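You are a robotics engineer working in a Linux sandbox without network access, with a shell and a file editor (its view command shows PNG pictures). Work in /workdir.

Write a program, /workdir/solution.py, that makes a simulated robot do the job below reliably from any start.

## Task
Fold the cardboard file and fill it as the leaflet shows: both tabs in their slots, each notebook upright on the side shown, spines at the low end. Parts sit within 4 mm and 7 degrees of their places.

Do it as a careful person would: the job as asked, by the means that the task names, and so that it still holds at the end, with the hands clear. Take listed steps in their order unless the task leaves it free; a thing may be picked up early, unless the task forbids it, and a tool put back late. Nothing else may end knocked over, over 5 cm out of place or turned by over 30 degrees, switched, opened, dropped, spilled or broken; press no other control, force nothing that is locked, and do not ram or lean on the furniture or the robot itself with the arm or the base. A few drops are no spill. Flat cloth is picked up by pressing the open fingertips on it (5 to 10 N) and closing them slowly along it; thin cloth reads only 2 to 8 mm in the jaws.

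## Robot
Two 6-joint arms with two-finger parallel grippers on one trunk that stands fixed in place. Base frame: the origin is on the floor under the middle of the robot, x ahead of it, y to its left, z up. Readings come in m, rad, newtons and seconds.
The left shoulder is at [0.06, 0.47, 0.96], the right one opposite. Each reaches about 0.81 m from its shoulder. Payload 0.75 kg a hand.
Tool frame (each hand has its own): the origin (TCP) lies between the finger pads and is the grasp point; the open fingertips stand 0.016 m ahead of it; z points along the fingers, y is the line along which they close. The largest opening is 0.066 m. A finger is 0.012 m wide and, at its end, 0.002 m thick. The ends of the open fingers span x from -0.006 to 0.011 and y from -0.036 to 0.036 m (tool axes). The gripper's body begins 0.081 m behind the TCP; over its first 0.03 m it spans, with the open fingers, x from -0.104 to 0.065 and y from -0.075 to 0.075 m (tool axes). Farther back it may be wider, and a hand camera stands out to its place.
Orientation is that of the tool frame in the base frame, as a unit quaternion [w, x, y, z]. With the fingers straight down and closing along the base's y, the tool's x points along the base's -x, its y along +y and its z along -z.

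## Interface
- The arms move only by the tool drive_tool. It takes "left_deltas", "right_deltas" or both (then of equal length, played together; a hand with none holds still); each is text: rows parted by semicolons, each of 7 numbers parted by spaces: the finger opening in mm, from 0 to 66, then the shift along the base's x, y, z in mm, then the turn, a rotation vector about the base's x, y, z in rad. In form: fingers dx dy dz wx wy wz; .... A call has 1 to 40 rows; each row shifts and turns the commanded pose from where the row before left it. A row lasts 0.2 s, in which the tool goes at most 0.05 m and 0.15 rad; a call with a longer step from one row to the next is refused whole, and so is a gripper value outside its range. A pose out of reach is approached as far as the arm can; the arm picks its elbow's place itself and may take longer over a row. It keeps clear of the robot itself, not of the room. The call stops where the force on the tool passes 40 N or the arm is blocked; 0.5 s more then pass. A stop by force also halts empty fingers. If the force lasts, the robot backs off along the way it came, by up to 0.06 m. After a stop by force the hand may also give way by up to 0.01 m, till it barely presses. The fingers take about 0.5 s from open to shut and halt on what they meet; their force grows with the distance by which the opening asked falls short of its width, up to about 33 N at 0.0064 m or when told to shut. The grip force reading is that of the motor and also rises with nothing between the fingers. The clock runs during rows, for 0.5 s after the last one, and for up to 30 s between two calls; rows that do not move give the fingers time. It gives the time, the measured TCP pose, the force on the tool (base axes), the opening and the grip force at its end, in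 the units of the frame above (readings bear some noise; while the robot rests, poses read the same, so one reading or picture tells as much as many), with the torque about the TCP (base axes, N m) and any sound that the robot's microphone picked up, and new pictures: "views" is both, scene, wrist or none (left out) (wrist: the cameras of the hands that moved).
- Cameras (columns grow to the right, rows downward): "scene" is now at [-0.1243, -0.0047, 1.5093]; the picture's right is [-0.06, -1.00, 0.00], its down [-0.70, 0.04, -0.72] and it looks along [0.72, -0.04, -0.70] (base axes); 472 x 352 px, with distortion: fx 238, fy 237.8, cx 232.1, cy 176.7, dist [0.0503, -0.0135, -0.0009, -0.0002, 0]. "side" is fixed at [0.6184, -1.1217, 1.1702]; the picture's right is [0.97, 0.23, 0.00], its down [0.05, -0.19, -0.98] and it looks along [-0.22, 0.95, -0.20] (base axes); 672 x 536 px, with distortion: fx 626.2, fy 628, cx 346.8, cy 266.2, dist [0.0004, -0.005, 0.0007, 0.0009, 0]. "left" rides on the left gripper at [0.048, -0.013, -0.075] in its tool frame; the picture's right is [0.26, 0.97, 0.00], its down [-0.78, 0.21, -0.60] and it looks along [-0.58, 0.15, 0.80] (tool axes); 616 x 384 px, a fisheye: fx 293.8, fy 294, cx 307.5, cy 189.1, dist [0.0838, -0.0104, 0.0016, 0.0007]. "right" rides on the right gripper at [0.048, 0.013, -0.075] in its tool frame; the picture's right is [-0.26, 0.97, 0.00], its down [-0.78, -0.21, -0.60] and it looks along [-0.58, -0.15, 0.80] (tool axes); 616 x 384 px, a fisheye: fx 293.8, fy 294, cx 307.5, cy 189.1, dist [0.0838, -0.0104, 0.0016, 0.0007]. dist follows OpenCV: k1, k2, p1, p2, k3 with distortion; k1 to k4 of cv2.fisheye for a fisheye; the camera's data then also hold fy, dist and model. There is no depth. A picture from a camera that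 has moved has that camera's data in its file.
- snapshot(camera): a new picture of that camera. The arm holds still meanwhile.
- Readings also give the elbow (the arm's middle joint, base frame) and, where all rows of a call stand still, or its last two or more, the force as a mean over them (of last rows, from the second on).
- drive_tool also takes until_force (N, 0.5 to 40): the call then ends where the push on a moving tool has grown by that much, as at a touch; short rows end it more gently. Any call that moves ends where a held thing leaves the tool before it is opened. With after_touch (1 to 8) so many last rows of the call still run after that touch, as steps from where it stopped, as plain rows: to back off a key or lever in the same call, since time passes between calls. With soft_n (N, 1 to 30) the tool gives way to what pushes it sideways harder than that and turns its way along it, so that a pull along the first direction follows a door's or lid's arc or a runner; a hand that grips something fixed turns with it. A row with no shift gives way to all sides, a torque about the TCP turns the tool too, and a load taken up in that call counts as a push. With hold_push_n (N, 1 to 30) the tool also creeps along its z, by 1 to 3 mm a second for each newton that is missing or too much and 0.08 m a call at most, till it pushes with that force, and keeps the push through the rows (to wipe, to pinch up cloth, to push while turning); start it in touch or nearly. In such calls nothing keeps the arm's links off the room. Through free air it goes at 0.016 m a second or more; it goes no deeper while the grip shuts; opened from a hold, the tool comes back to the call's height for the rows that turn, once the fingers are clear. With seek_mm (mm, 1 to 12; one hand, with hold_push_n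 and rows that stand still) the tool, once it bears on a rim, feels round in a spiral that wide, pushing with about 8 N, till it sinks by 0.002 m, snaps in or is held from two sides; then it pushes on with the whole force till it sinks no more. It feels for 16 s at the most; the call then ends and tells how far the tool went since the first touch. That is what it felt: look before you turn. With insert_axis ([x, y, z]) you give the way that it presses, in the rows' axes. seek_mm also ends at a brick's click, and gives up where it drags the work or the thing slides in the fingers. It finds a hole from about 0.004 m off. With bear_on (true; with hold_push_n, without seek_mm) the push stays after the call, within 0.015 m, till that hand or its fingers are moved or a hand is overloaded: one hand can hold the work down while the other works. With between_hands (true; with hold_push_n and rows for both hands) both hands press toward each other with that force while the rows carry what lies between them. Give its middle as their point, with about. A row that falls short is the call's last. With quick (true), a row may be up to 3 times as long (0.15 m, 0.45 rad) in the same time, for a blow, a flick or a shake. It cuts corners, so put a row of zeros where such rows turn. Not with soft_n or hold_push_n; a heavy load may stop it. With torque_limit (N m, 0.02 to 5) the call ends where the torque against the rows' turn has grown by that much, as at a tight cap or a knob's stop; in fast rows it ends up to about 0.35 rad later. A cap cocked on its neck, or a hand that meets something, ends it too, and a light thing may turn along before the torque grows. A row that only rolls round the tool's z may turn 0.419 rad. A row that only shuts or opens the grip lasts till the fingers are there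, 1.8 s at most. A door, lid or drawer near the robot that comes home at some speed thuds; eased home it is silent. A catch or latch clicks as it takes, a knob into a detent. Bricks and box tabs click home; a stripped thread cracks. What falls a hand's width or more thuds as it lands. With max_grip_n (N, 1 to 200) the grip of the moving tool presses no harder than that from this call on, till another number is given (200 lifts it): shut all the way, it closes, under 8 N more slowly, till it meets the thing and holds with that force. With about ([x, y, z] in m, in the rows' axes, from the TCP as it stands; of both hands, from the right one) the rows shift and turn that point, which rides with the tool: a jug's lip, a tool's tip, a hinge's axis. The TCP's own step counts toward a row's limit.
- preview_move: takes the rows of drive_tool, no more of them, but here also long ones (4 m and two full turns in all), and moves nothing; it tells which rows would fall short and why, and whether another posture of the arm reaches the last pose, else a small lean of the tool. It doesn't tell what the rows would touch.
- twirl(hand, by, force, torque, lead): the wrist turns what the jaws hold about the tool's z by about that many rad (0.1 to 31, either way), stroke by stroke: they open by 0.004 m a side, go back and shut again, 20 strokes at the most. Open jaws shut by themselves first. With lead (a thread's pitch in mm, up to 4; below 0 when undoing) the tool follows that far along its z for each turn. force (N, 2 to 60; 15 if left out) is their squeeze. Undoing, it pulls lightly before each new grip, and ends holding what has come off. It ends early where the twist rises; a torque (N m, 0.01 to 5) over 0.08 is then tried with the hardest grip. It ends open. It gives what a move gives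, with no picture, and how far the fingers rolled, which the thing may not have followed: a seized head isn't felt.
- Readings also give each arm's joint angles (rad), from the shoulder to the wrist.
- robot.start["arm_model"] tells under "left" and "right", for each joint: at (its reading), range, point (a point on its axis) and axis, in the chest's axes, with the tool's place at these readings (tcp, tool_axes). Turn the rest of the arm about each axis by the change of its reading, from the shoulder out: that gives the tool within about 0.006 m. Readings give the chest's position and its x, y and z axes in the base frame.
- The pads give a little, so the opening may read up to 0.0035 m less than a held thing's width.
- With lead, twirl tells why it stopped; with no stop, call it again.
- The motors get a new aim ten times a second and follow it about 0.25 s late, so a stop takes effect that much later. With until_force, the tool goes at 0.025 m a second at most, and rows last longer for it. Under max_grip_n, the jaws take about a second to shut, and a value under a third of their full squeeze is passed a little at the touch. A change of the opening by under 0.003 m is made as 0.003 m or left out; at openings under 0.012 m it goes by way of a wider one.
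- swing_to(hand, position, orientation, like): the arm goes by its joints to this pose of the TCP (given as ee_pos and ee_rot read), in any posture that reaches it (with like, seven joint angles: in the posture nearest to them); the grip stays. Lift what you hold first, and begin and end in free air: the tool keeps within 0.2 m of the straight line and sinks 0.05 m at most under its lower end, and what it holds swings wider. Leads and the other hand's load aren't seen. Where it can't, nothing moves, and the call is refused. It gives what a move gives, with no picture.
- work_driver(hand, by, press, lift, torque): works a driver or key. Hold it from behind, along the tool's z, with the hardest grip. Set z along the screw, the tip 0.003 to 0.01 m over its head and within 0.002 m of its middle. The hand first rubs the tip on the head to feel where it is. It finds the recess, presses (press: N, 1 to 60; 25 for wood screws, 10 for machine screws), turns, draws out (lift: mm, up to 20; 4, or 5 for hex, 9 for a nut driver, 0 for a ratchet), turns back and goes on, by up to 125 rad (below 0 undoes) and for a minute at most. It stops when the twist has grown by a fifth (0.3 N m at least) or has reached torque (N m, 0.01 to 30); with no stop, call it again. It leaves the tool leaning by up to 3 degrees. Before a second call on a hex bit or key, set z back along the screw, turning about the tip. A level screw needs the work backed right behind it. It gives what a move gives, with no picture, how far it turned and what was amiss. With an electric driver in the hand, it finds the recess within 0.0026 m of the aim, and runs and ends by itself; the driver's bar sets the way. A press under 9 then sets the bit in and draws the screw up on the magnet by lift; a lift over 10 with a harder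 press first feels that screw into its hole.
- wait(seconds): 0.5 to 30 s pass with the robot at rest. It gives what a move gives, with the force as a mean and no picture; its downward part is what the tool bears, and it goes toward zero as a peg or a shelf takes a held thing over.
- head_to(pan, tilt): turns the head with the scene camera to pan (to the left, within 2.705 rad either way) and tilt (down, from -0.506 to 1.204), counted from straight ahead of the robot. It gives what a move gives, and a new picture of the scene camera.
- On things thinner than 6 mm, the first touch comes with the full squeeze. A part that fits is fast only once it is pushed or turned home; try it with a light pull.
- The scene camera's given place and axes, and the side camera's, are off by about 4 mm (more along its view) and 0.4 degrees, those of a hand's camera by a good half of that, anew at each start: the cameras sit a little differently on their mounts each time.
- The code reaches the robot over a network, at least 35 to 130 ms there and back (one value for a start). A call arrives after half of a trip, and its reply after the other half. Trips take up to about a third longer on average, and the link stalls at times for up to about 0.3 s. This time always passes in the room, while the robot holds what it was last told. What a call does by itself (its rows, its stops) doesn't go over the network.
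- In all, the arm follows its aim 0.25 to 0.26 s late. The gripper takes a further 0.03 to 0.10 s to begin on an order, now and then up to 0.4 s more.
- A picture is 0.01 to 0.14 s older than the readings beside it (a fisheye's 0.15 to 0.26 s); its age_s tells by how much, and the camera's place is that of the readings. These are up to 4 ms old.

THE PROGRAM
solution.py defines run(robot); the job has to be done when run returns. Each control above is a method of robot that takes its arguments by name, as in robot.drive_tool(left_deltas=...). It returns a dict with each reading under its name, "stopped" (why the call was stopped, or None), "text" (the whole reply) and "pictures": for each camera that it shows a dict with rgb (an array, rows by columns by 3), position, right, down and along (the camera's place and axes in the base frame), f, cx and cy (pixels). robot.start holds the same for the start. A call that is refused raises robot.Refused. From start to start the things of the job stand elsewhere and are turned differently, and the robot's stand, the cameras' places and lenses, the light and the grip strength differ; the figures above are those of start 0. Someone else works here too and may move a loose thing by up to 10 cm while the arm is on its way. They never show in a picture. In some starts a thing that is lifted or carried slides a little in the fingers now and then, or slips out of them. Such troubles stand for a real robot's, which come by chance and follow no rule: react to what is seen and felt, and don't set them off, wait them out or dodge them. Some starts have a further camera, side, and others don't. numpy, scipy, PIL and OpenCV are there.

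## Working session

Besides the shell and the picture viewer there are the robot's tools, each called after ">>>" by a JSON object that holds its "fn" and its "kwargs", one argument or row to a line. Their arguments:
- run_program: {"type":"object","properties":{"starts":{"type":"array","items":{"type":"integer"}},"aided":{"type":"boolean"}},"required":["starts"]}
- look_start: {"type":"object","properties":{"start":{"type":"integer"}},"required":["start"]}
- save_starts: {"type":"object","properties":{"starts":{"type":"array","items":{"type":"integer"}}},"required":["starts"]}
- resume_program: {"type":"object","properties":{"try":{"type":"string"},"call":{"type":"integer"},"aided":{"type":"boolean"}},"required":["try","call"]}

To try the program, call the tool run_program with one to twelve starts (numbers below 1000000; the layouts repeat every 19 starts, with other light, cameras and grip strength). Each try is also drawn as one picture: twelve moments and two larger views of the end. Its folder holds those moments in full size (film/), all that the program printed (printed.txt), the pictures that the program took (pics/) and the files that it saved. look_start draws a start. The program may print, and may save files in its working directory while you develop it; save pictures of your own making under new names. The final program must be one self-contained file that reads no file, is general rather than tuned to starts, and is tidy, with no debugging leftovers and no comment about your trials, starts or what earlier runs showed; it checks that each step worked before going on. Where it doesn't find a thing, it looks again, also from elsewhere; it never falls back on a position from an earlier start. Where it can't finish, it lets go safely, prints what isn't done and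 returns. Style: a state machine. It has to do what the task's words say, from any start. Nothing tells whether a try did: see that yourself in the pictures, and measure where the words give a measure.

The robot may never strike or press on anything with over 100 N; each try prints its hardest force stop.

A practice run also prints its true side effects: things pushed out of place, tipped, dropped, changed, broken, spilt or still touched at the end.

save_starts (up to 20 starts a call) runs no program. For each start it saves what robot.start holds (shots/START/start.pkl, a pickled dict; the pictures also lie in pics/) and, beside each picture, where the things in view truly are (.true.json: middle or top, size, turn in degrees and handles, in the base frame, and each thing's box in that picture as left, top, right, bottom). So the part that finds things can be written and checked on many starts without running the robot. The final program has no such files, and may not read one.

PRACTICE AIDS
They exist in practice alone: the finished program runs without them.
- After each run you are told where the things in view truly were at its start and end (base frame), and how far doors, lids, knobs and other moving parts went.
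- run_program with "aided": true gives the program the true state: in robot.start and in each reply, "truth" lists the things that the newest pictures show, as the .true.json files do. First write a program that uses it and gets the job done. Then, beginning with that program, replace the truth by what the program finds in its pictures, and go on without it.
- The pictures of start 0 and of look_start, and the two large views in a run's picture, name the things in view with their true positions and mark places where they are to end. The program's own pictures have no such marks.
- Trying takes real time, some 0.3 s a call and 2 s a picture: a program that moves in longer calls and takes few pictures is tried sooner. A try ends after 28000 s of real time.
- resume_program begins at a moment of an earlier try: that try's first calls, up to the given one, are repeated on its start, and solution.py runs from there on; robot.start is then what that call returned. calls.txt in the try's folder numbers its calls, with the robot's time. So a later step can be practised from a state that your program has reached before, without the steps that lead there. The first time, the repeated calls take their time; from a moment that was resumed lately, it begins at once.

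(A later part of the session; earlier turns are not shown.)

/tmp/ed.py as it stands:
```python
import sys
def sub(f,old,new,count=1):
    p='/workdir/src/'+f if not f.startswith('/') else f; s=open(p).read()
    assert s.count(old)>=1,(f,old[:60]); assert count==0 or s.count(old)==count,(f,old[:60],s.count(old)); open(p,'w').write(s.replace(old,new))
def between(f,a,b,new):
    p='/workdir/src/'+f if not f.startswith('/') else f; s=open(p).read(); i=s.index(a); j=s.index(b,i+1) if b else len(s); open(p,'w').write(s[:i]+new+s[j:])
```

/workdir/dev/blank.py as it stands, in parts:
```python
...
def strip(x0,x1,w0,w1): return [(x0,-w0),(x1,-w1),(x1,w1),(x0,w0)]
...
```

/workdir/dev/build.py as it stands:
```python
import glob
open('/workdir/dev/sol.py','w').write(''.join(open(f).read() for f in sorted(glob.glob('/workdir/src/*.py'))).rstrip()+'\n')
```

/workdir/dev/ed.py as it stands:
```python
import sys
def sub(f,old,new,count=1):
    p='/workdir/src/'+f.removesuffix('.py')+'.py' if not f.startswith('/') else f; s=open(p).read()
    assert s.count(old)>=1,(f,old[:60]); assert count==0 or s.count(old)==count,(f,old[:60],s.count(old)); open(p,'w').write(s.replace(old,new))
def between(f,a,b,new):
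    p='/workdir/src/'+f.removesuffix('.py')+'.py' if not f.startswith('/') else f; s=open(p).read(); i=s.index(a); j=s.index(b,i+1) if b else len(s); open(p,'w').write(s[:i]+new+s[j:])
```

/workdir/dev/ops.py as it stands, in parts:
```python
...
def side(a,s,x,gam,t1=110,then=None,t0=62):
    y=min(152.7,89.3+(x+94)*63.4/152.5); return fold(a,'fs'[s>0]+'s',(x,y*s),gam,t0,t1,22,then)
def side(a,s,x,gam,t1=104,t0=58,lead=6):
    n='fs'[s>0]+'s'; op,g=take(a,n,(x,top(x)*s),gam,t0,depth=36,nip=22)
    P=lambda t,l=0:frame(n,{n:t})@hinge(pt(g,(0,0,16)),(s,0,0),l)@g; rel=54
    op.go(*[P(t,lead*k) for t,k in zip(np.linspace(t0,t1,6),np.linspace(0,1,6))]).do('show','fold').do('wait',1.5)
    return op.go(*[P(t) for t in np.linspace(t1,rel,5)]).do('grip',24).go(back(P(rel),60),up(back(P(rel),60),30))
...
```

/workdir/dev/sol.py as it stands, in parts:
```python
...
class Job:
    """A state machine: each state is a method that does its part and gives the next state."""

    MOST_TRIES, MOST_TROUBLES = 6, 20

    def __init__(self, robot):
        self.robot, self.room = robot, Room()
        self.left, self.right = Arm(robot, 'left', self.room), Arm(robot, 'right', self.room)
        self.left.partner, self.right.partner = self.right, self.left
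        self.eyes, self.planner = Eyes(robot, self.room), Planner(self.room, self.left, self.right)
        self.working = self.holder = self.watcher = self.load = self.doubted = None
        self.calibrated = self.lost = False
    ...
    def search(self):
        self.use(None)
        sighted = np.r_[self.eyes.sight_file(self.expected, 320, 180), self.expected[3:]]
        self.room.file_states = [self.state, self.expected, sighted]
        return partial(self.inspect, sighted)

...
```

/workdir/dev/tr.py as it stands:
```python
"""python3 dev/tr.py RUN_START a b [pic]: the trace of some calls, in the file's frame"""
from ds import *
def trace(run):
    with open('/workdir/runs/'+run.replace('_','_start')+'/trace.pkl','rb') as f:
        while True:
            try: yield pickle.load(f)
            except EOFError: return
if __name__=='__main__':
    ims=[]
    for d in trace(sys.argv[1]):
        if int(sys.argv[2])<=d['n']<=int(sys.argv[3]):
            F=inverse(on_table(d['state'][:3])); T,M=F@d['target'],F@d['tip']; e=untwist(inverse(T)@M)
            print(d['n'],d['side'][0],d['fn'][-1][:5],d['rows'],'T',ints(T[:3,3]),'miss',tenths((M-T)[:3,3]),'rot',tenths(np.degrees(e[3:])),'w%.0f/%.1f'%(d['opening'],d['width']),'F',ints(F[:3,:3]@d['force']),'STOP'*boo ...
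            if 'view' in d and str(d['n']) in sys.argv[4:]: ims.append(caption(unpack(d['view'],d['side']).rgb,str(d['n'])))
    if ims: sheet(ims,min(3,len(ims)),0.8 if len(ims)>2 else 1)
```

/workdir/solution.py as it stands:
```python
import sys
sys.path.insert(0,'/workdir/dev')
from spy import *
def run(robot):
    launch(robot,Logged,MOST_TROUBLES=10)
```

```bash
cd /workdir; cat > dev/st2.py <<'E'
import glob,re,collections,numpy as np
hook=collections.defaultdict(list); side=collections.defaultdict(list); most=collections.Counter()
for f in sorted(glob.glob('runs/09[0-9]_*/out.txt')+glob.glob('runs/1*_*/out.txt')):
    prev=None; tries=collections.Counter()
    for l in open(f):
        m=re.search(r'^ *\d+ (.*?)(?::(\d+)\((.*?)\))? +@(-?\d+),(-?\d+),(-?\d+) F (\S+) S (\S+)',l)
        if not m: continue
        A={k:[int(x.strip('?')) for x in v.split('/')] for k,v in (('first',m[7]),('second',m[8]))}
        w=m[1].split()
        if m[2]: tries[m[1]]+=1
        if w[0]=='lift' and m[2] and 'RECOVER' not in l:
            if w[-1]=='ear': hook[int(m[2])].append('%d%s'%(A[w[1]][1],'!'*('STOP' in l)))
            else: side[prev[w[1]][1]//3*3].append('%s%s'%(m[2],'+' if A[w[1]][0]>13 else '-'))
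        prev=A
    for k,n in tries.items():
        if n>2: print(f[5:17],k,n)
for k,v in sorted(hook.items()): print('hook',k,' '.join(v))
for k,v in sorted(side.items()): print('ear',k,' '.join(v))
E
python3 dev/st2.py; python3 dev/tr.py 105_311 52 66 | cut -c1-120;  python3 dev/tr.py 105_311 140 151 | cut -c1-120
```

```text
091_start243 lift first side 3
092_start244 fold first low ear 6
092_start250 lift first low ear 4
096_start240 latch low wall 3
097_start257 latch low wall 3
102_start306 lift first low ear 4
102_start309 latch low wall 5
103_start257 lift first low ear 3
105_start311 lift first low ear 4
105_start311 lift first side 4
hook 0 0 0 26 26 26 29 28 30 29! 29 25 26 29 30 29 45 0! 41 29 29 29 29 29 30! 32 30 29 23 25 31 30 26 23 29! 28 29 29 16 13 28 25 19 26 14 24 31 29 30 30 29 29 24 26 31 30 30 30 27 28 26 28 28 28 29 29 31 31 29 29 29! 29 24 14 30 29 30! 32 30 30 3 43 28 27 29 24 25 28 27 15 26 13 27 31 30 27 28 29 28 29 30 25 28 28 29 27! 15! 26 26 0! 35 27 16 15 27 27 29 28 27 28 30 41
hook 1 44 41 11 27 24 31 30 30 13 31 17 25 25 19 25 28
hook 2 11! 20 37 19!
ear 18 0+ 0+ 4- 1-
ear 21 0+ 4+ 7+
ear 24 1+ 4+ 4+ 4+ 1+ 0+ 7+ 0+ 0+ 0+ 0+ 1+ 1+ 1+ 4+ 0+ 1- 3+ 1- 1+ 4+ 7+
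ear 27 0+ 0+ 4+ 4+ 0+ 4+ 3+ 4+ 1+ 4+ 1+ 4+ 4+ 0+ 4+ 4+ 3+ 0+ 1+ 5+ 1+ 0+ 1+ 5- 1+ 4+ 4+ 4+ 0+ 5+ 4+ 1+ 0+ 0+ 0+ 0+ 3+ 0+ 0+ 0+ 5+ 1+ 1+ 1+ 0+ 0+ 1+ 4+ 0+ 0+ 0+ 0+ 4+ 4+ 0+ 0+
ear 30 0+ 0+ 0+ 4+ 1+ 0+ 0+ 0+ 7+ 5+ 4+ 1+ 4+ 4+ 4+ 4+ 4+ 4+ 1+ 4+ 4+ 1+ 7+ 4+ 1+ 0+ 4+ 1+ 7+ 5+
ear 33 4+ 4+ 1+ 5-
ear 36 4- 0+
ear 39 1- 1- 1+
ear 42 1- 0-
ear 45 1+
52 l swing 1 T -93,-58,71 miss -0.6,-0.4,-1.5 rot -0.1,0.4,0.3 w66/66.0 F 2,6,-2  
53 l grip 1 T -93,-58,71 miss -0.6,-0.6,-1.7 rot -0.1,0.3,0.3 w66/66.0 F 3,6,-3  
54 l grip 1 T -93,-58,71 miss -0.7,-0.8,-1.7 rot -0.1,0.3,0.3 w64/66.0 F 2,5,-2  
55 l move 1 T -93,-58,72 miss -0.7,-0.8,-1.7 rot -0.1,0.3,0.3 w64/66.0 F 2,5,-3  
56 l move 3 T -96,-58,14 miss -0.2,-1.4,1.2 rot 0.1,0.1,0.1 w64/66.0 F 2,2,4  
57 l move 3 T -96,-58,1 miss -0.5,-2.0,-0.3 rot 0.0,0.2,-0.1 w64/66.0 F -1,-1,10  
58 l press 4 T -96,-58,1 miss -0.6,-1.9,-0.5 rot 0.1,0.2,-0.2 w64/65.8 F 1,-3,25  
59 l grip 1 T -96,-58,1 miss -2.9,-1.3,-0.4 rot -0.0,0.1,-0.4 w38/53.5 F -6,-2,26  
60 l press 4 T -96,-58,1 miss -2.9,-1.2,-0.4 rot -0.0,0.0,-0.4 w38/53.5 F -6,0,28  
61 l move 12 T -85,-58,14 miss -12.7,-0.0,-9.5 rot 24.9,0.6,-0.3 w38/55.0 F 1,3,1 STOP 
62 l pause 1 T -97,-58,4 miss 0.0,-0.0,-0.3 rot 0.0,-0.2,-0.1 w38/53.0 F 2,3,1  
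63 l move 1 T -97,-58,9 miss 2.4,3.0,5.7 rot 0.6,-0.9,-0.0 w61/61.0 F 0,-1,-5  
64 l move 5 T -85,-58,84 miss 4.0,7.5,6.9 rot 1.1,-1.8,-0.2 w61/61.0 F -5,-4,0  
65 l grip 1 T -85,-58,84 miss 4.4,7.4,7.7 rot 0.8,-1.7,-0.2 w66/66.0 F 1,0,2  
66 l swing 1 T 6,-132,183 miss 0.4,0.1,-1.0 rot -0.1,0.2,-0.0 w66/66.0 F 0,0,-5  
140 l grip 1 T -93,-58,72 miss 0.1,0.1,-0.6 rot 0.2,-0.0,-0.1 w66/65.8 F -1,1,3  
141 l grip 1 T -93,-58,72 miss 0.1,-0.2,-0.8 rot 0.2,0.0,-0.1 w64/65.8 F 1,1,3  
142 l move 1 T -93,-58,72 miss -0.1,-0.4,-1.0 rot 0.1,0.0,-0.1 w64/65.8 F 0,1,4  
143 l move 3 T -96,-58,14 miss -1.0,-1.1,0.2 rot 0.3,-0.1,-0.0 w64/65.8 F 0,3,4  
144 l move 3 T -96,-58,2 miss -0.9,-1.5,0.2 rot 0.3,0.1,-0.3 w64/65.8 F -1,0,7  
145 l press 4 T -96,-58,2 miss -1.2,-1.4,-0.3 rot -0.1,-0.0,-0.3 w64/65.5 F -1,0,19  
146 l grip 1 T -96,-58,2 miss -2.7,-1.5,0.3 rot -0.1,-0.1,-0.5 w38/50.4 F 0,-1,-1 STOP 
147 l press 4 T -98,-59,2 miss 0.1,-0.1,-0.0 rot -0.0,0.0,-0.3 w38/39.4 F -2,4,6  
148 l move 12 T -85,-58,14 miss 0.2,0.5,-1.2 rot 0.2,-0.4,0.3 w38/38.4 F -2,-4,4  
149 l pause 1 T -85,-58,14 miss 0.6,0.9,-0.9 rot 0.1,-0.4,0.4 w38/38.4 F -1,-4,2  
150 l move 1 T -85,-58,19 miss -0.4,4.1,2.6 rot -0.3,-0.8,0.2 w46/46.6 F 0,-1,-6  
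151 l move 4 T -85,-58,84 miss 1.4,6.5,3.1 rot -0.2,-1.1,0.4 w46/46.6 F -1,0,-5  
```

```bash
cd /workdir; cat > dev/edit.py <<'E'
from ed import *
sub('80_job','MOST_TRIES, MOST_TROUBLES = 6, 20','MOST_TRIES, MOST_TROUBLES = 9, 20')
E
python3 dev/edit.py && python3 dev/build.py; diff dev/final_100.py dev/sol.py; sed -n 1,32p dev/sol.py; grep -n "open(\|pickle\|truth\|import" dev/sol.py; awk '{ if (length($0)>150) print FILENAME": "FNR": "length($0)}' dev/sol.py
```

```text
1325c1325
<     script = Script(state, name).go(up(before, 60), opening=wide).go(before).go(under(rest, wide), step=8)
---
>     script = Script(state, name).go(up(before, 60), opening=wide).go(before).go(under(rest, wide), step=5)
1485a1486,1497
> def astride(e, outer, opening):
>     """The outer finger lies along a wall that leans."""
>     point = (WALL_X[e][0], CARD / 2) + (38 if e == TALL else 11.5) * cs(outer) + (opening - CARD) / 2 * cs(outer + 90)
>     return over_end(e, point, outer, False)
> 
> 
> def rock_upright(script, e):
>     """Stand a leaning wall up between shut fingers: the tab digs into the floor and bends the second crease."""
>     script.do('grip', 0, FULL).do('press', 8).go(astride(e, 82, 10), astride(e, 94, 10), step=4, angle=0.05).do('pause', 0.5)
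>     return script.do('grip', 13).do('grip', 0).do('press', 0)
> 
> 
1486a1499
>     """Squeeze the wall double. If the second crease does not give, the strip props the fingers open until it is rocked."""
1490c1503,1504
<     return seat_tab(script.do('grip', 0, FULL), LOW, finger, 14)
---
>     script.do('grip', 0, FULL).do('if_propped_open').go(astride(LOW, 80, 16), astride(LOW, 68, 16), step=4, angle=0.05)
>     return seat_tab(rock_upright(script, LOW).do('in_any_case'), LOW, finger, 14)
1494,1498c1508
<     """The wall leans while the fingers close: the tab then digs in and bends the second crease, but does not jam."""
<     def astride(outer, opening):
<         point = (WALL_X[TALL][0], CARD / 2) + 38 * cs(outer) + (opening - CARD) / 2 * cs(outer + 90)
<         return over_end(TALL, point, outer, False)
< 
---
>     """The wall leans while the fingers close, so that the strip does not prop them open."""
1503c1513
<     script.go(astride(72, 26), step=6, angle=0.06)
---
>     script.go(astride(TALL, 72, 26), step=6, angle=0.06)
1505,1507c1515,1516
<         script.go(astride(72, opening), opening=opening)
<     script.do('grip', 0, FULL).do('press', 8).go(astride(82, 10), astride(94, 10), step=4, angle=0.05).do('pause', 0.5)
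<     return seat_tab(script.do('grip', 13).do('grip', 0).do('press', 0), TALL, shut, 40)
---
>         script.go(astride(TALL, 72, opening), opening=opening)
>     return seat_tab(rock_upright(script, TALL), TALL, shut, 40)
1679c1688
<         self.arm, self.book, self.trail = arm, book, [frame]
---
>         self.arm, self.book, self.trail, self.thickness = arm, book, [frame], 0
1691c1700
<         return abs(self.arm.width + 1.5 - self.book.size[1]) < 4
---
>         return -7 < self.arm.width - self.book.size[1] < 2.5
1706c1715,1721
<         self.arm.load = self.book.weight
---
>         self.arm.load, self.thickness = self.book.weight, self.arm.width
> 
>     def check_grip(self):
>         """Fingers that have closed further are left with only the notebook's edge."""
>         if self.arm.width < self.thickness - 1.2:
>             self.hold, self.thickness = shift(z=self.book.depth - 4) @ self.hold, 0
>             raise Trouble(f'the {self.book.name} notebook has slid to the fingertips')
1726c1741,1743
<             if not self.reach(frame, step):
---
>             arrived = self.reach(frame, step)
>             self.check_grip()
>             if not arrived:
1754,1755c1771,1772
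<                 if others.distance(carry(path, outline) + 25 * Z).min() > 15 and self.can_follow(path, others) and suits(low):
<                     self.bring(*path[:-1], step=8)
---
>                 clear = others.distance(carry(path, outline) + 25 * Z).min() > 15
>                 if clear and self.can_follow(path, others) and suits(low) and all(self.reach(frame, 8) for frame in path[:-1]):
1859c1876
<     slips = pose(origin=grid(np.arange(-20, 21, 4), np.arange(-4, 5, 4), np.arange(-20, 9, 4)))
---
>     slips = pose(origin=grid(np.arange(-20, 21, 4), np.arange(-4, 5, 4), np.arange(-28, 9, 4)))
2207c2224
<     MOST_TRIES, MOST_TROUBLES = 6, 20
---
>     MOST_TRIES, MOST_TROUBLES = 9, 20
2446c2463
<         self.room.reserved, self.load = [], None
---
>         self.room.reserved = []
2448a2466
>             self.load = None
2497c2515
<         halted, clicks = False, arm.clicks
---
>         halted, needless, clicks = False, False, arm.clicks
2499c2517,2521
<             if action == 'go_on_alone':
---
>             if action in ('if_propped_open', 'in_any_case'):
>                 needless = action == 'if_propped_open' and arm.width < 15
>             elif needless:
>                 continue
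>             elif action == 'go_on_alone':
"""Fold the cardboard file and stand both notebooks in it, as the leaflet shows.

Lengths are in mm, joint angles in rad, the angles of the card in degrees.
"""
import re
from collections import Counter, namedtuple
from copy import copy
from functools import partial
from itertools import accumulate

import cv2
import numpy as np
from scipy.ndimage import binary_opening, gaussian_filter, label, map_coordinates
from scipy.sparse import csr_matrix
from scipy.sparse.csgraph import dijkstra
from scipy.spatial import KDTree
from scipy.spatial.transform import Rotation

TABLE = 740.0
X, Y, Z = np.eye(3)
HERE = np.eye(4)


class Trouble(Exception):
    """A step could not be done or did not work."""


class Lost(Trouble):
    """The file has to be searched for."""


# ---------------------------------------------------------------- geometry
5:import re
6:from collections import Counter, namedtuple
7:from copy import copy
8:from functools import partial
9:from itertools import accumulate
11:import cv2
12:import numpy as np
13:from scipy.ndimage import binary_opening, gaussian_filter, label, map_coordinates
14:from scipy.sparse import csr_matrix
15:from scipy.sparse.csgraph import dijkstra
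16:from scipy.spatial import KDTree
17:from scipy.spatial.transform import Rotation
dev/sol.py: 2162: 152
```

```bash
cd /workdir; cp dev/sol.py solution.py; cp dev/sol.py dev/final_106.py; cp -r src dev/src_106; md5sum solution.py
```

```text
e096a60a4eef3daa4577108dff45168e  solution.py
```

>>> {"fn": "run_program", "kwargs": {
  "starts": [405,406,407,408,409,410,411,412,413,414,415,416],
  "aided": false
}}

```text
start 405: the program ran to its end; ended at 1634 s after 903 calls; force stops 0; side effects: none; picture: runs/106_start405/film.png
truly, at the start (base frame, m): cardboard file middle [0.438, 0.364, 0.741], turned -109.0 degrees; orange notebook middle [0.391, -0.088, 0.842], turned -34.0 degrees; green notebook middle [0.35, -0.148, 0.855], turned -34.0 degrees; notebook rack middle [0.37, -0.118, 0.775], turned -124.0 degrees; cardboard file tall inner wall middle [0.344, 0.096, 0.741], turned to -0.0 degrees (shut 90.0, open 0.0); cardboard file tall wall top middle [0.365, 0.155, 0.741], turned to -0.0 degrees (shut 90.0, open 0.0); cardboard file first side middle [0.357, 0.38, 0.741], turned to -0.0 degrees (shut 90.0, open 0.0); cardboard file first side tall ear middle [0.317, 0.292, 0.741], turned to 0.0 degrees (shut 90.0, open 0.0); cardboard file tall outer wall middle [0.386, 0.215, 0.741], turned to 0.0 degrees (shut 90.0, open 0.0); cardboard file first side low ear middle [0.418, 0.485, 0.741], turned to 0.0 degrees (shut 90.0, open 0.0); cardboard file second side middle [0.511, 0.327, 0.741], turned to -0.0 degrees (shut 90.0, open 0.0); cardboard file second side tall ear middle [0.487, 0.233, 0.741], turned to 0.0 degrees (shut 90.0, open 0.0); cardboard file low outer wall middle [0.479, 0.484, 0.741], turned to 0.0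 degrees (shut 90.0, open 0.0); cardboard file second side low ear middle [0.528, 0.447, 0.741], turned to 0.0 degrees (shut 90.0, open 0.0); cardboard file low wall top middle [0.49, 0.515, 0.741], turned to -0.0 degrees (shut 90.0, open 0.0); cardboard file low inner wall middle [0.5, 0.544, 0.741], turned to -0.0 degrees (shut 90.0, open 0.0)
truly, at the end (base frame, m): cardboard file middle [0.347, 0.092, 0.741], turned 50.0 degrees; orange notebook middle [0.359, 0.084, 0.835], turned 51.0 degrees; green notebook middle [0.335, 0.101, 0.848], turned 51.0 degrees; blue plug middle [0.532, -0.529, 0.746], turned 0.0 degrees; cardboard file tall wall top middle [0.407, 0.165, 0.863], turned to 87.7 degrees (shut 90.0, open 0.0); green plug middle [0.63, -0.527, 0.746], turned 0.0 degrees; cardboard file second side tall ear middle [0.394, 0.176, 0.8], turned to 89.0 degrees (shut 90.0, open 0.0); cardboard file tall outer wall middle [0.409, 0.168, 0.802], turned to 89.8 degrees (shut 90.0, open 0.0); cardboard file tall inner wall middle [0.405, 0.162, 0.803], turned to 91.9 degrees (shut 90.0, open 0.0); cardboard file first side tall ear middle [0.42, 0.154, 0.8], turned to 89.0 degrees (shut 90.0, open 0.0); green plug middle [0.682, -0.535, 0.746], turned 0.0 degrees
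truly, parts that move: cardboard file tall inner wall turns from 90 (shut) to 0 (open) degrees: -0 at the start, -0.2 to 99.5 on the way, 91.9 at the end; cardboard file tall wall top turns from 90 (shut) to 0 (open) degrees: -0 at the start, -0.2 to 156.7 on the way, 87.7 at the end; cardboard file first side turns from 90 (shut) to 0 (open) degrees: -0 at the start, -0 to 121.6 on the way, 90.6 at the end; cardboard file first side tall ear turns from 90 (shut) to 0 (open) degrees: 0 at the start, 0 to 119.3 on the way, 89 at the end; cardboard file tall outer wall turns from 90 (shut) to 0 (open) degrees: 0 at the start, -1.1 to 90.5 on the way, 89.8 at the end; cardboard file first side low ear turns from 90 (shut) to 0 (open) degrees: 0 at the start, 0 to 120.5 on the way, 89 at the end; cardboard file second side turns from 90 (shut) to 0 (open) degrees: -0 at the start, -0 to 123 on the way, 90.6 at the end; cardboard file second side tall ear turns from 90 (shut) to 0 (open) degrees: 0 at the start, 0 to 111.5 on the way, 89 at the end
The file is folded and filled.

start 406: the program ran to its end; ended at 1621 s after 905 calls; force stops 0; side effects: none; picture: runs/106_start406/film.png
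truly, at the start (base frame, m): cardboard file middle [0.38, 0.31, 0.741], turned -78.0 degrees; orange notebook middle [0.413, -0.097, 0.842], turned -30.0 degrees; green notebook middle [0.377, -0.159, 0.855], turned -30.0 degrees; blue plug middle [0.432, -0.529, 0.746], turned 0.0 degrees; cardboard file first side middle [0.303, 0.282, 0.741], turned to -0.0 degrees (shut 90.0, open 0.0); cardboard file second side middle [0.463, 0.315, 0.741], turned to -0.0 degrees (shut 90.0, open 0.0); green plug middle [0.53, -0.527, 0.746], turned 0.0 degrees; cardboard file first side low ear middle [0.302, 0.403, 0.741], turned to 0.0 degrees (shut 90.0, open 0.0); cardboard file low outer wall middle [0.355, 0.434, 0.741], turned to 0.0 degrees (shut 90.0, open 0.0); cardboard file second side low ear middle [0.416, 0.427, 0.741], turned to 0.0 degrees (shut 90.0, open 0.0); cardboard file first side tall ear middle [0.314, 0.187, 0.741], turned to 0.0 degrees (shut 90.0, open 0.0); cardboard file second side tall ear middle [0.49, 0.223, 0.741], turned to 0.0 degrees (shut 90.0, open 0.0); cardboard file low wall top middle [0.349, 0.466, 0.741], turned to -0.0 degrees (shut 90.0, open 0.0); cardboard file tall outer wall middle [0.412, 0.155, 0.741], turned to 0.0 degrees (shut 90.0, open 0.0); green plug middle [0.582, -0.535, 0.746], turned 0.0 degrees; file leaflet middle [0.647, 0.248, 0.873], turned -85.0 degrees
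truly, at the end (base frame, m): cardboard file middle [0.264, 0.025, 0.741], turned 80.0 degrees; orange notebook middle [0.279, 0.023, 0.835], turned 80.0 degrees; green notebook middle [0.25, 0.028, 0.848], turned 80.0 degrees; blue plug middle [0.432, -0.529, 0.746], turned 0.0 degrees; green plug middle [0.53, -0.527, 0.746], turned 0.0 degrees; green plug middle [0.582, -0.535, 0.746], turned 0.0 degrees; file leaflet middle [0.648, 0.247, 0.873], turned -86.0 degrees
truly, parts that move: cardboard file first side turns from 90 (shut) to 0 (open) degrees: -0 at the start, -0.1 to 121.7 on the way, 90.3 at the end; cardboard file second side turns from 90 (shut) to 0 (open) degrees: -0 at the start, -0 to 124.1 on the way, 90.6 at the end; cardboard file first side low ear turns from 90 (shut) to 0 (open) degrees: 0 at the start, 0 to 120.6 on the way, 89 at the end; cardboard file low outer wall turns from 90 (shut) to 0 (open) degrees: 0 at the start, -3.4 to 96.1 on the way, 89.5 at the end; cardboard file second side low ear turns from 90 (shut) to 0 (open) degrees: 0 at the start, 0 to 116 on the way, 89 at the end; cardboard file first side tall ear turns from 90 (shut) to 0 (open) degrees: 0 at the start, -1.4 to 118.6 on the way, 89 at the end; cardboard file second side tall ear turns from 90 (shut) to 0 (open) degrees: 0 at the start, -3.4 to 115.5 on the way, 89 at the end; cardboard file low wall top turns from 90 (shut) to 0 (open) degrees: -0 at the start, -0.4 to 117.5 on the way, 82.7 at the end
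Trouble: what the hand came for does not look as it did
The file is folded and filled.

start 407: the program ran to its end; ended at 1633 s after 882 calls; force stops 0; side effects: none; picture: runs/106_start407/film.png
truly, at the start (base frame, m): cardboard file middle [0.306, 0.155, 0.741], turned -50.0 degrees; orange notebook middle [0.618, -0.105, 0.842], turned 55.0 degrees; green notebook middle [0.676, -0.147, 0.855], turned 55.0 degrees; cardboard file second side middle [0.376, 0.199, 0.741], turned to -0.0 degrees (shut 90.0, open 0.0); cardboard file first side middle [0.251, 0.094, 0.741], turned to -0.0 degrees (shut 90.0, open 0.0); cardboard file second side low ear middle [0.282, 0.275, 0.741], turned to 0.0 degrees (shut 90.0, open 0.0); cardboard file low outer wall middle [0.225, 0.252, 0.741], turned to 0.0 degrees (shut 90.0, open 0.0); cardboard file first side low ear middle [0.193, 0.2, 0.741], turned to 0.0 degrees (shut 90.0, open 0.0); cardboard file second side tall ear middle [0.444, 0.131, 0.741], turned to 0.0 degrees (shut 90.0, open 0.0); cardboard file first side tall ear middle [0.306, 0.015, 0.741], turned to 0.0 degrees (shut 90.0, open 0.0); cardboard file low wall top middle [0.204, 0.277, 0.741], turned to -0.0 degrees (shut 90.0, open 0.0); cardboard file tall outer wall middle [0.408, 0.034, 0.741], turned to 0.0 degrees (shut 90.0, open 0.0); cardboard file low inner wall middle [0.184, 0.301, 0.741], turned to -0.0 degrees (shut 90.0, open 0.0); cardboard file tall wall top middle [0.449, -0.015, 0.741], turned to -0.0 degrees (shut 90.0, open 0.0); file leaflet middle [0.599, 0.359, 0.873], turned -54.0 degrees; cardboard file tall inner wall middle [0.489, -0.063, 0.741], turned to -0.0 degrees (shut 90.0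, open 0.0)
truly, at the end (base frame, m): cardboard file middle [0.341, -0.005, 0.741], turned -1.0 degrees; orange notebook middle [0.34, -0.017, 0.835], turned 0.0 degrees; green notebook middle [0.34, 0.01, 0.848], turned 0.0 degrees; file leaflet middle [0.599, 0.359, 0.873], turned -54.0 degrees; blue cloth middle [0.389, 0.672, 0.761], its own corners [[0.342, 0.766, 0.741], [0.367, 0.656, 0.741], [0.441, 0.544, 0.741], [0.426, 0.773, 0.744]], 24% lying open
truly, parts that move: cardboard file second side turns from 90 (shut) to 0 (open) degrees: -0 at the start, -0 to 123.6 on the way, 90.6 at the end; cardboard file first side turns from 90 (shut) to 0 (open) degrees: -0 at the start, -0 to 121.5 on the way, 90.6 at the end; cardboard file second side low ear turns from 90 (shut) to 0 (open) degrees: 0 at the start, 0 to 111.5 on the way, 89 at the end; cardboard file low outer wall turns from 90 (shut) to 0 (open) degrees: 0 at the start, -3 to 95.3 on the way, 89.5 at the end; cardboard file first side low ear turns from 90 (shut) to 0 (open) degrees: 0 at the start, 0 to 116.2 on the way, 89 at the end; cardboard file second side tall ear turns from 90 (shut) to 0 (open) degrees: 0 at the start, -0.4 to 116.8 on the way, 89 at the end; cardboard file first side tall ear turns from 90 (shut) to 0 (open) degrees: 0 at the start, -0.4 to 117.7 on the way, 89 at the end; cardboard file low wall top turns from 90 (shut) to 0 (open) degrees: -0 at the start, -0.6 to 129.7 on the way, 85.4 at the end
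The file is folded and filled.

start 408: the program ran to its end; ended at 1630 s after 912 calls; force stops 0; side effects: none; picture: runs/106_start408/film.png
truly, at the start (base frame, m): cardboard file middle [0.349, 0.27, 0.741], turned -73.0 degrees; orange notebook middle [0.61, -0.061, 0.842], turned 23.0 degrees; green notebook middle [0.638, -0.128, 0.855], turned 23.0 degrees; cardboard file first side middle [0.274, 0.235, 0.741], turned to -0.0 degrees (shut 90.0, open 0.0); cardboard file second side middle [0.43, 0.283, 0.741], turned to -0.0 degrees (shut 90.0, open 0.0); cardboard file first side tall ear middle [0.294, 0.141, 0.741], turned to 0.0 degrees (shut 90.0, open 0.0); cardboard file second side tall ear middle [0.466, 0.194, 0.741], turned to 0.0 degrees (shut 90.0, open 0.0); cardboard file tall outer wall middle [0.395, 0.119, 0.741], turned to 0.0 degrees (shut 90.0, open 0.0); cardboard file first side low ear middle [0.261, 0.356, 0.741], turned to 0.0 degrees (shut 90.0, open 0.0); cardboard file second side low ear middle [0.373, 0.39, 0.741], turned to 0.0 degrees (shut 90.0, open 0.0); cardboard file low outer wall middle [0.312, 0.391, 0.741], turned to 0.0 degrees (shut 90.0, open 0.0); cardboard file low wall top middle [0.302, 0.422, 0.741], turned to -0.0 degrees (shut 90.0, open 0.0); cardboard file tall wall top middle [0.414, 0.058, 0.741], turned to -0.0 degrees (shut 90.0, open 0.0); cardboard file low inner wall middle [0.293, 0.452, 0.741], turned to -0.0 degrees (shut 90.0, open 0.0); file leaflet middle [0.636, 0.4, 0.873], turned -46.0 degrees; cardboard file tall inner wall middle [0.432, -0.002, 0.741], turned to -0.0 degrees (shut 90.0, open 0.0)
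truly, at the end (base frame, m): cardboard file middle [0.379, -0.002, 0.741], turned 0.0 degrees; orange notebook middle [0.38, -0.015, 0.835], turned 1.0 degrees; green notebook middle [0.378, 0.013, 0.848], turned 1.0 degrees; file leaflet middle [0.636, 0.4, 0.873], turned -46.0 degrees; blue cloth middle [0.389, 0.743, 0.761], its own corners [[0.342, 0.836, 0.741], [0.367, 0.726, 0.741], [0.441, 0.614, 0.741], [0.426, 0.844, 0.744]], 24% lying open
truly, parts that move: cardboard file first side turns from 90 (shut) to 0 (open) degrees: -0 at the start, -0 to 121.9 on the way, 90.5 at the end; cardboard file second side turns from 90 (shut) to 0 (open) degrees: -0 at the start, -0 to 123.4 on the way, 90.1 at the end; cardboard file first side tall ear turns from 90 (shut) to 0 (open) degrees: 0 at the start, -0.9 to 117.2 on the way, 89 at the end; cardboard file second side tall ear turns from 90 (shut) to 0 (open) degrees: 0 at the start, 0 to 111.4 on the way, 89 at the end; cardboard file tall outer wall turns from 90 (shut) to 0 (open) degrees: 0 at the start, -1 to 90 on the way, 89.8 at the end; cardboard file first side low ear turns from 90 (shut) to 0 (open) degrees: 0 at the start, 0 to 118.1 on the way, 89 at the end; cardboard file second side low ear turns from 90 (shut) to 0 (open) degrees: 0 at the start, 0 to 119.6 on the way, 89 at the end; cardboard file low outer wall turns from 90 (shut) to 0 (open) degrees: 0 at the start, -3 to 98.2 on the way, 89.5 at the end
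Trouble: what the hand came for does not look as it did
The file is folded and filled.

start 409: the program ran to its end; ended at 2235 s after 1061 calls; force stops 0; side effects: none; picture: runs/106_start409/film.png
truly, at the start (base frame, m): cardboard file middle [0.516, 0.28, 0.741], turned -122.0 degrees; orange notebook middle [0.426, -0.146, 0.842], turned 24.0 degrees; green notebook middle [0.455, -0.212, 0.855], turned 24.0 degrees; cardboard file tall wall top middle [0.398, 0.092, 0.741], turned to -0.0 degrees (shut 90.0, open 0.0); cardboard file first side tall ear middle [0.383, 0.237, 0.741], turned to 0.0 degrees (shut 90.0, open 0.0); cardboard file tall outer wall middle [0.432, 0.146, 0.741], turned to 0.0 degrees (shut 90.0, open 0.0); cardboard file tall inner wall middle [0.365, 0.039, 0.741], turned to -0.0 degrees (shut 90.0, open 0.0); blue plug middle [0.582, -0.579, 0.746], turned 0.0 degrees; cardboard file first side middle [0.441, 0.314, 0.741], turned to -0.0 degrees (shut 90.0, open 0.0); cardboard file second side tall ear middle [0.535, 0.141, 0.741], turned to 0.0 degrees (shut 90.0, open 0.0); cardboard file second side middle [0.579, 0.227, 0.741], turned to -0.0 degrees (shut 90.0, open 0.0); green plug middle [0.68, -0.577, 0.746], turned 0.0 degrees
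truly, at the end (base frame, m): cardboard file middle [0.419, 0.065, 0.741], turned 70.0 degrees; orange notebook middle [0.435, 0.059, 0.835], turned 70.0 degrees; green notebook middle [0.408, 0.07, 0.848], turned 70.0 degrees; cardboard file tall wall top middle [0.451, 0.154, 0.862], turned to 94.7 degrees (shut 90.0, open 0.0); blue plug middle [0.582, -0.579, 0.746], turned 0.0 degrees; cardboard file second side tall ear middle [0.434, 0.16, 0.8], turned to 89.0 degrees (shut 90.0, open 0.0); cardboard file tall outer wall middle [0.452, 0.157, 0.802], turned to 89.8 degrees (shut 90.0, open 0.0); cardboard file tall inner wall middle [0.45, 0.15, 0.803], turned to 85.0 degrees (shut 90.0, open 0.0)
truly, parts that move: cardboard file tall wall top turns from 90 (shut) to 0 (open) degrees: -0 at the start, -0.1 to 157.2 on the way, 94.7 at the end; cardboard file first side tall ear turns from 90 (shut) to 0 (open) degrees: 0 at the start, 0 to 118.9 on the way, 89.1 at the end; cardboard file tall outer wall turns from 90 (shut) to 0 (open) degrees: 0 at the start, -1.2 to 90.1 on the way, 89.8 at the end; cardboard file tall inner wall turns from 90 (shut) to 0 (open) degrees: -0 at the start, -0.1 to 98 on the way, 85 at the end; cardboard file first side turns from 90 (shut) to 0 (open) degrees: -0 at the start, -0 to 122.3 on the way, 90.5 at the end; cardboard file second side tall ear turns from 90 (shut) to 0 (open) degrees: 0 at the start, -0.7 to 111.1 on the way, 89 at the end; cardboard file second side turns from 90 (shut) to 0 (open) degrees: -0 at the start, -0 to 122.2 on the way, 90.3 at the end; cardboard file first side low ear turns from 90 (shut) to 0 (open) degrees: 0 at the start, 0 to 121.6 on the way, 89 at the end
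Trouble: the file is not where it should be
Trouble: the file is not where it should be
Trouble: the file is not where it should be
The file is folded and filled.

start 410: the program ran to its end; ended at 1603 s after 886 calls; force stops 0; side effects: none; picture: runs/106_start410/film.png
truly, at the start (base frame, m): cardboard file middle [0.373, 0.308, 0.741], turned -109.0 degrees; orange notebook middle [0.428, -0.084, 0.842], turned -30.0 degrees; green notebook middle [0.393, -0.146, 0.855], turned -30.0 degrees; notebook rack middle [0.411, -0.115, 0.775], turned -120.0 degrees; cardboard file tall inner wall middle [0.279, 0.039, 0.741], turned to -0.0 degrees (shut 90.0, open 0.0); cardboard file tall wall top middle [0.3, 0.098, 0.741], turned to -0.0 degrees (shut 90.0, open 0.0); cardboard file tall outer wall middle [0.321, 0.159, 0.741], turned to 0.0 degrees (shut 90.0, open 0.0); cardboard file first side tall ear middle [0.252, 0.236, 0.741], turned to 0.0 degrees (shut 90.0, open 0.0); cardboard file second side tall ear middle [0.422, 0.177, 0.741], turned to 0.0 degrees (shut 90.0, open 0.0); cardboard file first side middle [0.292, 0.324, 0.741], turned to -0.0 degrees (shut 90.0, open 0.0); cardboard file second side middle [0.446, 0.27, 0.741], turned to -0.0 degrees (shut 90.0, open 0.0); cardboard file first side low ear middle [0.353, 0.428, 0.741], turned to 0.0 degrees (shut 90.0, open 0.0); cardboard file second side low ear middle [0.463, 0.39, 0.741], turned to 0.0 degrees (shut 90.0, open 0.0); cardboard file low outer wall middle [0.414, 0.428, 0.741], turned to 0.0 degrees (shut 90.0, open 0.0); file leaflet middle [0.662, 0.267, 0.873], turned -81.0 degrees; cardboard file low wall top middle [0.425, 0.458, 0.741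], turned to -0.0 degrees (shut 90.0, open 0.0)
truly, at the end (base frame, m): cardboard file middle [0.29, 0.037, 0.741], turned 41.0 degrees; orange notebook middle [0.3, 0.025, 0.835], turned 41.0 degrees; green notebook middle [0.281, 0.046, 0.848], turned 41.0 degrees; blue plug middle [0.432, -0.529, 0.746], turned 0.0 degrees; green plug middle [0.53, -0.527, 0.746], turned 0.0 degrees; green plug middle [0.582, -0.535, 0.746], turned 0.0 degrees; file leaflet middle [0.663, 0.266, 0.873], turned -81.0 degrees
truly, parts that move: cardboard file tall inner wall turns from 90 (shut) to 0 (open) degrees: -0 at the start, -0.1 to 99.4 on the way, 85.2 at the end; cardboard file tall wall top turns from 90 (shut) to 0 (open) degrees: -0 at the start, -0.1 to 156.9 on the way, 94.4 at the end; cardboard file tall outer wall turns from 90 (shut) to 0 (open) degrees: 0 at the start, -1.2 to 90.7 on the way, 89.8 at the end; cardboard file first side tall ear turns from 90 (shut) to 0 (open) degrees: 0 at the start, 0 to 119.9 on the way, 89 at the end; cardboard file second side tall ear turns from 90 (shut) to 0 (open) degrees: 0 at the start, 0 to 115.7 on the way, 89 at the end; cardboard file first side turns from 90 (shut) to 0 (open) degrees: -0 at the start, -0 to 122 on the way, 90.4 at the end; cardboard file second side turns from 90 (shut) to 0 (open) degrees: -0 at the start, -0 to 124.6 on the way, 90.2 at the end; cardboard file first side low ear turns from 90 (shut) to 0 (open) degrees: 0 at the start, 0 to 120.6 on the way, 89 at the end
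The file is folded and filled.

start 411: the program ran to its end; ended at 1704 s after 894 calls; force stops 0; side effects: none; picture: runs/106_start411/film.png
truly, at the start (base frame, m): cardboard file middle [0.368, 0.283, 0.741], turned -107.0 degrees; orange notebook middle [0.339, -0.138, 0.842], turned 1.0 degrees; green notebook middle [0.34, -0.21, 0.855], turned 1.0 degrees; notebook rack middle [0.339, -0.174, 0.775], turned -89.0 degrees; cardboard file tall inner wall middle [0.283, 0.012, 0.741], turned to -0.0 degrees (shut 90.0, open 0.0); cardboard file second side tall ear middle [0.422, 0.154, 0.741], turned to 0.0 degrees (shut 90.0, open 0.0); cardboard file tall outer wall middle [0.321, 0.132, 0.741], turned to -0.0 degrees (shut 90.0, open 0.0); cardboard file second side middle [0.443, 0.248, 0.741], turned to -0.0 degrees (shut 90.0, open 0.0); cardboard file first side tall ear middle [0.25, 0.207, 0.741], turned to 0.0 degrees (shut 90.0, open 0.0); cardboard file first side middle [0.287, 0.296, 0.741], turned to -0.0 degrees (shut 90.0, open 0.0); cardboard file tall wall top middle [0.302, 0.071, 0.741], turned to -0.0 degrees (shut 90.0, open 0.0); cardboard file second side low ear middle [0.456, 0.368, 0.741], turned to 0.0 degrees (shut 90.0, open 0.0); cardboard file first side low ear middle [0.344, 0.403, 0.741], turned to 0.0 degrees (shut 90.0, open 0.0); cardboard file low outer wall middle [0.406, 0.404, 0.741], turned to 0.0 degrees (shut 90.0, open 0.0); cardboard file low wall top middle [0.416, 0.435, 0.741], turned to -0.0 degrees (shut 90.0, open 0.0); cardboard file low inner wall middle [0.425, 0.465, 0.741], turned to -0.0 degrees (shut 90.0, open 0.0)
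truly, at the end (base frame, m): cardboard file middle [0.269, 0.018, 0.741], turned 100.0 degrees; orange notebook middle [0.283, 0.022, 0.835], turned 100.0 degrees; green notebook middle [0.254, 0.016, 0.848], turned 100.0 degrees; blue plug middle [0.482, -0.579, 0.746], turned 0.0 degrees; green plug middle [0.58, -0.577, 0.746], turned 0.0 degrees; green plug middle [0.632, -0.585, 0.746], turned 0.0 degrees
truly, parts that move: cardboard file tall inner wall turns from 90 (shut) to 0 (open) degrees: -0 at the start, -0.4 to 101.8 on the way, 92.9 at the end; cardboard file second side tall ear turns from 90 (shut) to 0 (open) degrees: 0 at the start, -2.8 to 116.9 on the way, 89 at the end; cardboard file tall outer wall turns from 90 (shut) to 0 (open) degrees: -0 at the start, -1 to 90.7 on the way, 89.8 at the end; cardboard file second side turns from 90 (shut) to 0 (open) degrees: -0 at the start, -0 to 124.8 on the way, 90.6 at the end; cardboard file first side tall ear turns from 90 (shut) to 0 (open) degrees: 0 at the start, 0 to 118.9 on the way, 89 at the end; cardboard file first side turns from 90 (shut) to 0 (open) degrees: -0 at the start, -0 to 121.7 on the way, 89.8 at the end; cardboard file tall wall top turns from 90 (shut) to 0 (open) degrees: -0 at the start, -0.3 to 157.1 on the way, 86.7 at the end; cardboard file second side low ear turns from 90 (shut) to 0 (open) degrees: 0 at the start, 0 to 115.8 on the way, 89 at the end
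The file is folded and filled.

start 412: the program ran to its end; ended at 2421 s after 1348 calls; force stops 0; side effects: none; picture: runs/106_start412/film.png
truly, at the start (base frame, m): cardboard file middle [0.403, 0.194, 0.741], turned -73.0 degrees; orange notebook middle [0.687, -0.124, 0.842], turned 24.0 degrees; green notebook middle [0.716, -0.19, 0.855], turned 24.0 degrees; cardboard file first side middle [0.328, 0.159, 0.741], turned to -0.0 degrees (shut 90.0, open 0.0); cardboard file first side tall ear middle [0.348, 0.065, 0.741], turned to 0.0 degrees (shut 90.0, open 0.0); cardboard file first side low ear middle [0.316, 0.279, 0.741], turned to 0.0 degrees (shut 90.0, open 0.0); cardboard file tall outer wall middle [0.449, 0.043, 0.741], turned to 0.0 degrees (shut 90.0, open 0.0); cardboard file low outer wall middle [0.366, 0.315, 0.741], turned to 0.0 degrees (shut 90.0, open 0.0); cardboard file second side middle [0.484, 0.206, 0.741], turned to -0.0 degrees (shut 90.0, open 0.0); cardboard file tall inner wall middle [0.485, -0.078, 0.741], turned to -0.0 degrees (shut 90.0, open 0.0); cardboard file tall wall top middle [0.467, -0.019, 0.741], turned to -0.0 degrees (shut 90.0, open 0.0); cardboard file second side low ear middle [0.428, 0.313, 0.741], turned to 0.0 degrees (shut 90.0, open 0.0); cardboard file low wall top middle [0.357, 0.346, 0.741], turned to -0.0 degrees (shut 90.0, open 0.0); cardboard file second side tall ear middle [0.52, 0.117, 0.741], turned to 0.0 degrees (shut 90.0, open 0.0); cardboard file low inner wall middle [0.348, 0.376, 0.741], turned to -0.0 degrees (shut 90.0, open 0.0); file leaflet middle [0.689, 0.343, 0.873], turned -49.0 degrees
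truly, at the end (base frame, m): cardboard file middle [0.391, -0.015, 0.741], turned -1.0 degrees; orange notebook middle [0.391, -0.029, 0.835], turned 1.0 degrees; green notebook middle [0.391, -0.001, 0.848], turned 0.0 degrees; file leaflet middle [0.689, 0.343, 0.873], turned -49.0 degrees; blue cloth middle [0.459, 0.672, 0.761], its own corners [[0.413, 0.766, 0.741], [0.438, 0.656, 0.741], [0.512, 0.544, 0.741], [0.497, 0.773, 0.744]], 24% lying open
truly, parts that move: cardboard file first side turns from 90 (shut) to 0 (open) degrees: -0 at the start, -0 to 118.4 on the way, 90.5 at the end; cardboard file first side tall ear turns from 90 (shut) to 0 (open) degrees: 0 at the start, -1 to 118 on the way, 89 at the end; cardboard file first side low ear turns from 90 (shut) to 0 (open) degrees: 0 at the start, 0 to 117.6 on the way, 89 at the end; cardboard file tall outer wall turns from 90 (shut) to 0 (open) degrees: 0 at the start, -1.5 to 90.3 on the way, 89.8 at the end; cardboard file low outer wall turns from 90 (shut) to 0 (open) degrees: 0 at the start, -4.3 to 96.9 on the way, 89.5 at the end; cardboard file second side turns from 90 (shut) to 0 (open) degrees: -0 at the start, -0.1 to 122.7 on the way, 89.5 at the end; cardboard file tall inner wall turns from 90 (shut) to 0 (open) degrees: -0 at the start, -0.1 to 108.9 on the way, 92 at the end; cardboard file tall wall top turns from 90 (shut) to 0 (open) degrees: -0 at the start, -0.1 to 156.8 on the way, 87.6 at the end
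The file is folded and filled.

start 413: the program ran to its end; ended at 1645 s after 889 calls; force stops 0; side effects: none; picture: runs/106_start413/film.png
truly, at the start (base frame, m): cardboard file middle [0.361, 0.247, 0.741], turned -67.0 degrees; orange notebook middle [0.625, -0.119, 0.842], turned 39.0 degrees; green notebook middle [0.67, -0.175, 0.855], turned 39.0 degrees; cardboard file first side middle [0.291, 0.204, 0.741], turned to -0.0 degrees (shut 90.0, open 0.0); cardboard file second side middle [0.441, 0.269, 0.741], turned to -0.0 degrees (shut 90.0, open 0.0); cardboard file first side tall ear middle [0.321, 0.113, 0.741], turned to 0.0 degrees (shut 90.0, open 0.0); cardboard file tall outer wall middle [0.424, 0.102, 0.741], turned to 0.0 degrees (shut 90.0, open 0.0); cardboard file second side tall ear middle [0.486, 0.184, 0.741], turned to 0.0 degrees (shut 90.0, open 0.0); cardboard file first side low ear middle [0.265, 0.322, 0.741], turned to 0.0 degrees (shut 90.0, open 0.0); cardboard file second side low ear middle [0.373, 0.369, 0.741], turned to 0.0 degrees (shut 90.0, open 0.0); cardboard file low outer wall middle [0.311, 0.363, 0.741], turned to 0.0 degrees (shut 90.0, open 0.0); cardboard file tall wall top middle [0.449, 0.043, 0.741], turned to -0.0 degrees (shut 90.0, open 0.0); cardboard file low wall top middle [0.298, 0.393, 0.741], turned to -0.0 degrees (shut 90.0, open 0.0); cardboard file low inner wall middle [0.286, 0.422, 0.741], turned to -0.0 degrees (shut 90.0, open 0.0); file leaflet middle [0.645, 0.373, 0.873], turned -36.0 degrees; cardboard file tall inner wall middle [0.474, -0.014, 0.741], turned to -0.0 degrees (shut 90.0, open 0.0)
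truly, at the end (base frame, m): cardboard file middle [0.365, 0.017, 0.741], turned 120.0 degrees; orange notebook middle [0.381, 0.027, 0.835], turned 120.0 degrees; green notebook middle [0.356, 0.01, 0.848], turned 120.0 degrees; file leaflet middle [0.645, 0.373, 0.873], turned -36.0 degrees; blue cloth middle [0.424, 0.707, 0.761], its own corners [[0.378, 0.801, 0.741], [0.402, 0.691, 0.741], [0.477, 0.579, 0.741], [0.462, 0.808, 0.744]], 24% lying open
truly, parts that move: cardboard file first side turns from 90 (shut) to 0 (open) degrees: -0 at the start, -0 to 122.7 on the way, 90.1 at the end; cardboard file second side turns from 90 (shut) to 0 (open) degrees: -0 at the start, -0 to 124 on the way, 90.6 at the end; cardboard file first side tall ear turns from 90 (shut) to 0 (open) degrees: 0 at the start, -1.9 to 117.6 on the way, 89 at the end; cardboard file tall outer wall turns from 90 (shut) to 0 (open) degrees: 0 at the start, -1.6 to 90.9 on the way, 89.8 at the end; cardboard file second side tall ear turns from 90 (shut) to 0 (open) degrees: 0 at the start, 0 to 117.5 on the way, 89 at the end; cardboard file first side low ear turns from 90 (shut) to 0 (open) degrees: 0 at the start, 0 to 119.4 on the way, 89 at the end; cardboard file second side low ear turns from 90 (shut) to 0 (open) degrees: 0 at the start, 0 to 117.4 on the way, 89 at the end; cardboard file low outer wall turns from 90 (shut) to 0 (open) degrees: 0 at the start, -1.6 to 97.1 on the way, 89.5 at the end
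The file is folded and filled.

start 414: the program ran to its end; ended at 1958 s after 1035 calls; force stops 0; side effects: none; picture: runs/106_start414/film.png
truly, at the start (base frame, m): cardboard file middle [0.361, 0.37, 0.741], turned -85.0 degrees; orange notebook middle [0.398, -0.095, 0.842], turned 6.0 degrees; green notebook middle [0.405, -0.167, 0.855], turned 6.0 degrees; notebook rack middle [0.401, -0.131, 0.775], turned -84.0 degrees; cardboard file tall outer wall middle [0.375, 0.213, 0.741], turned to 0.0 degrees (shut 90.0, open 0.0); cardboard file first side tall ear middle [0.281, 0.255, 0.741], turned to 0.0 degrees (shut 90.0, open 0.0); cardboard file first side middle [0.28, 0.351, 0.741], turned to -0.0 degrees (shut 90.0, open 0.0); cardboard file second side tall ear middle [0.46, 0.271, 0.741], turned to 0.0 degrees (shut 90.0, open 0.0); cardboard file second side middle [0.443, 0.366, 0.741], turned to -0.0 degrees (shut 90.0, open 0.0); cardboard file tall wall top middle [0.381, 0.149, 0.741], turned to -0.0 degrees (shut 90.0, open 0.0); cardboard file first side low ear middle [0.292, 0.472, 0.741], turned to 0.0 degrees (shut 90.0, open 0.0); cardboard file second side low ear middle [0.409, 0.482, 0.741], turned to 0.0 degrees (shut 90.0, open 0.0); cardboard file tall inner wall middle [0.387, 0.087, 0.741], turned to -0.0 degrees (shut 90.0, open 0.0); cardboard file low outer wall middle [0.349, 0.496, 0.741], turned to 0.0 degrees (shut 90.0, open 0.0); file leaflet middle [0.653, 0.28, 0.873], turned -97.0 degrees; cardboard file low wall top middle [0.346, 0.528, 0.741], turned to -0.0 degrees (shut 90.0, open 0.0)
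truly, at the end (base frame, m): cardboard file middle [0.296, 0.025, 0.741], turned 60.0 degrees; orange notebook middle [0.308, 0.018, 0.835], turned 60.0 degrees; green notebook middle [0.284, 0.031, 0.848], turned 60.0 degrees; blue plug middle [0.432, -0.529, 0.746], turned 0.0 degrees; green plug middle [0.53, -0.527, 0.746], turned 0.0 degrees; green plug middle [0.582, -0.535, 0.746], turned 0.0 degrees; file leaflet middle [0.653, 0.28, 0.873], turned -97.0 degrees
truly, parts that move: cardboard file tall outer wall turns from 90 (shut) to 0 (open) degrees: 0 at the start, -1 to 90.8 on the way, 89.8 at the end; cardboard file first side tall ear turns from 90 (shut) to 0 (open) degrees: 0 at the start, 0 to 119 on the way, 89 at the end; cardboard file first side turns from 90 (shut) to 0 (open) degrees: -0 at the start, -0 to 122.1 on the way, 90.5 at the end; cardboard file second side tall ear turns from 90 (shut) to 0 (open) degrees: 0 at the start, -1.4 to 115.3 on the way, 89 at the end; cardboard file second side turns from 90 (shut) to 0 (open) degrees: -0 at the start, -0 to 124 on the way, 90.2 at the end; cardboard file tall wall top turns from 90 (shut) to 0 (open) degrees: -0 at the start, -0.1 to 156.9 on the way, 85.1 at the end; cardboard file first side low ear turns from 90 (shut) to 0 (open) degrees: 0 at the start, -8.6 to 120.7 on the way, 89 at the end; cardboard file second side low ear turns from 90 (shut) to 0 (open) degrees: 0 at the start, 0 to 116.4 on the way, 89 at the end
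The file is folded and filled.

start 415: the program ran to its end; ended at 1669 s after 929 calls; force stops 0; side effects: none; picture: runs/106_start415/film.png
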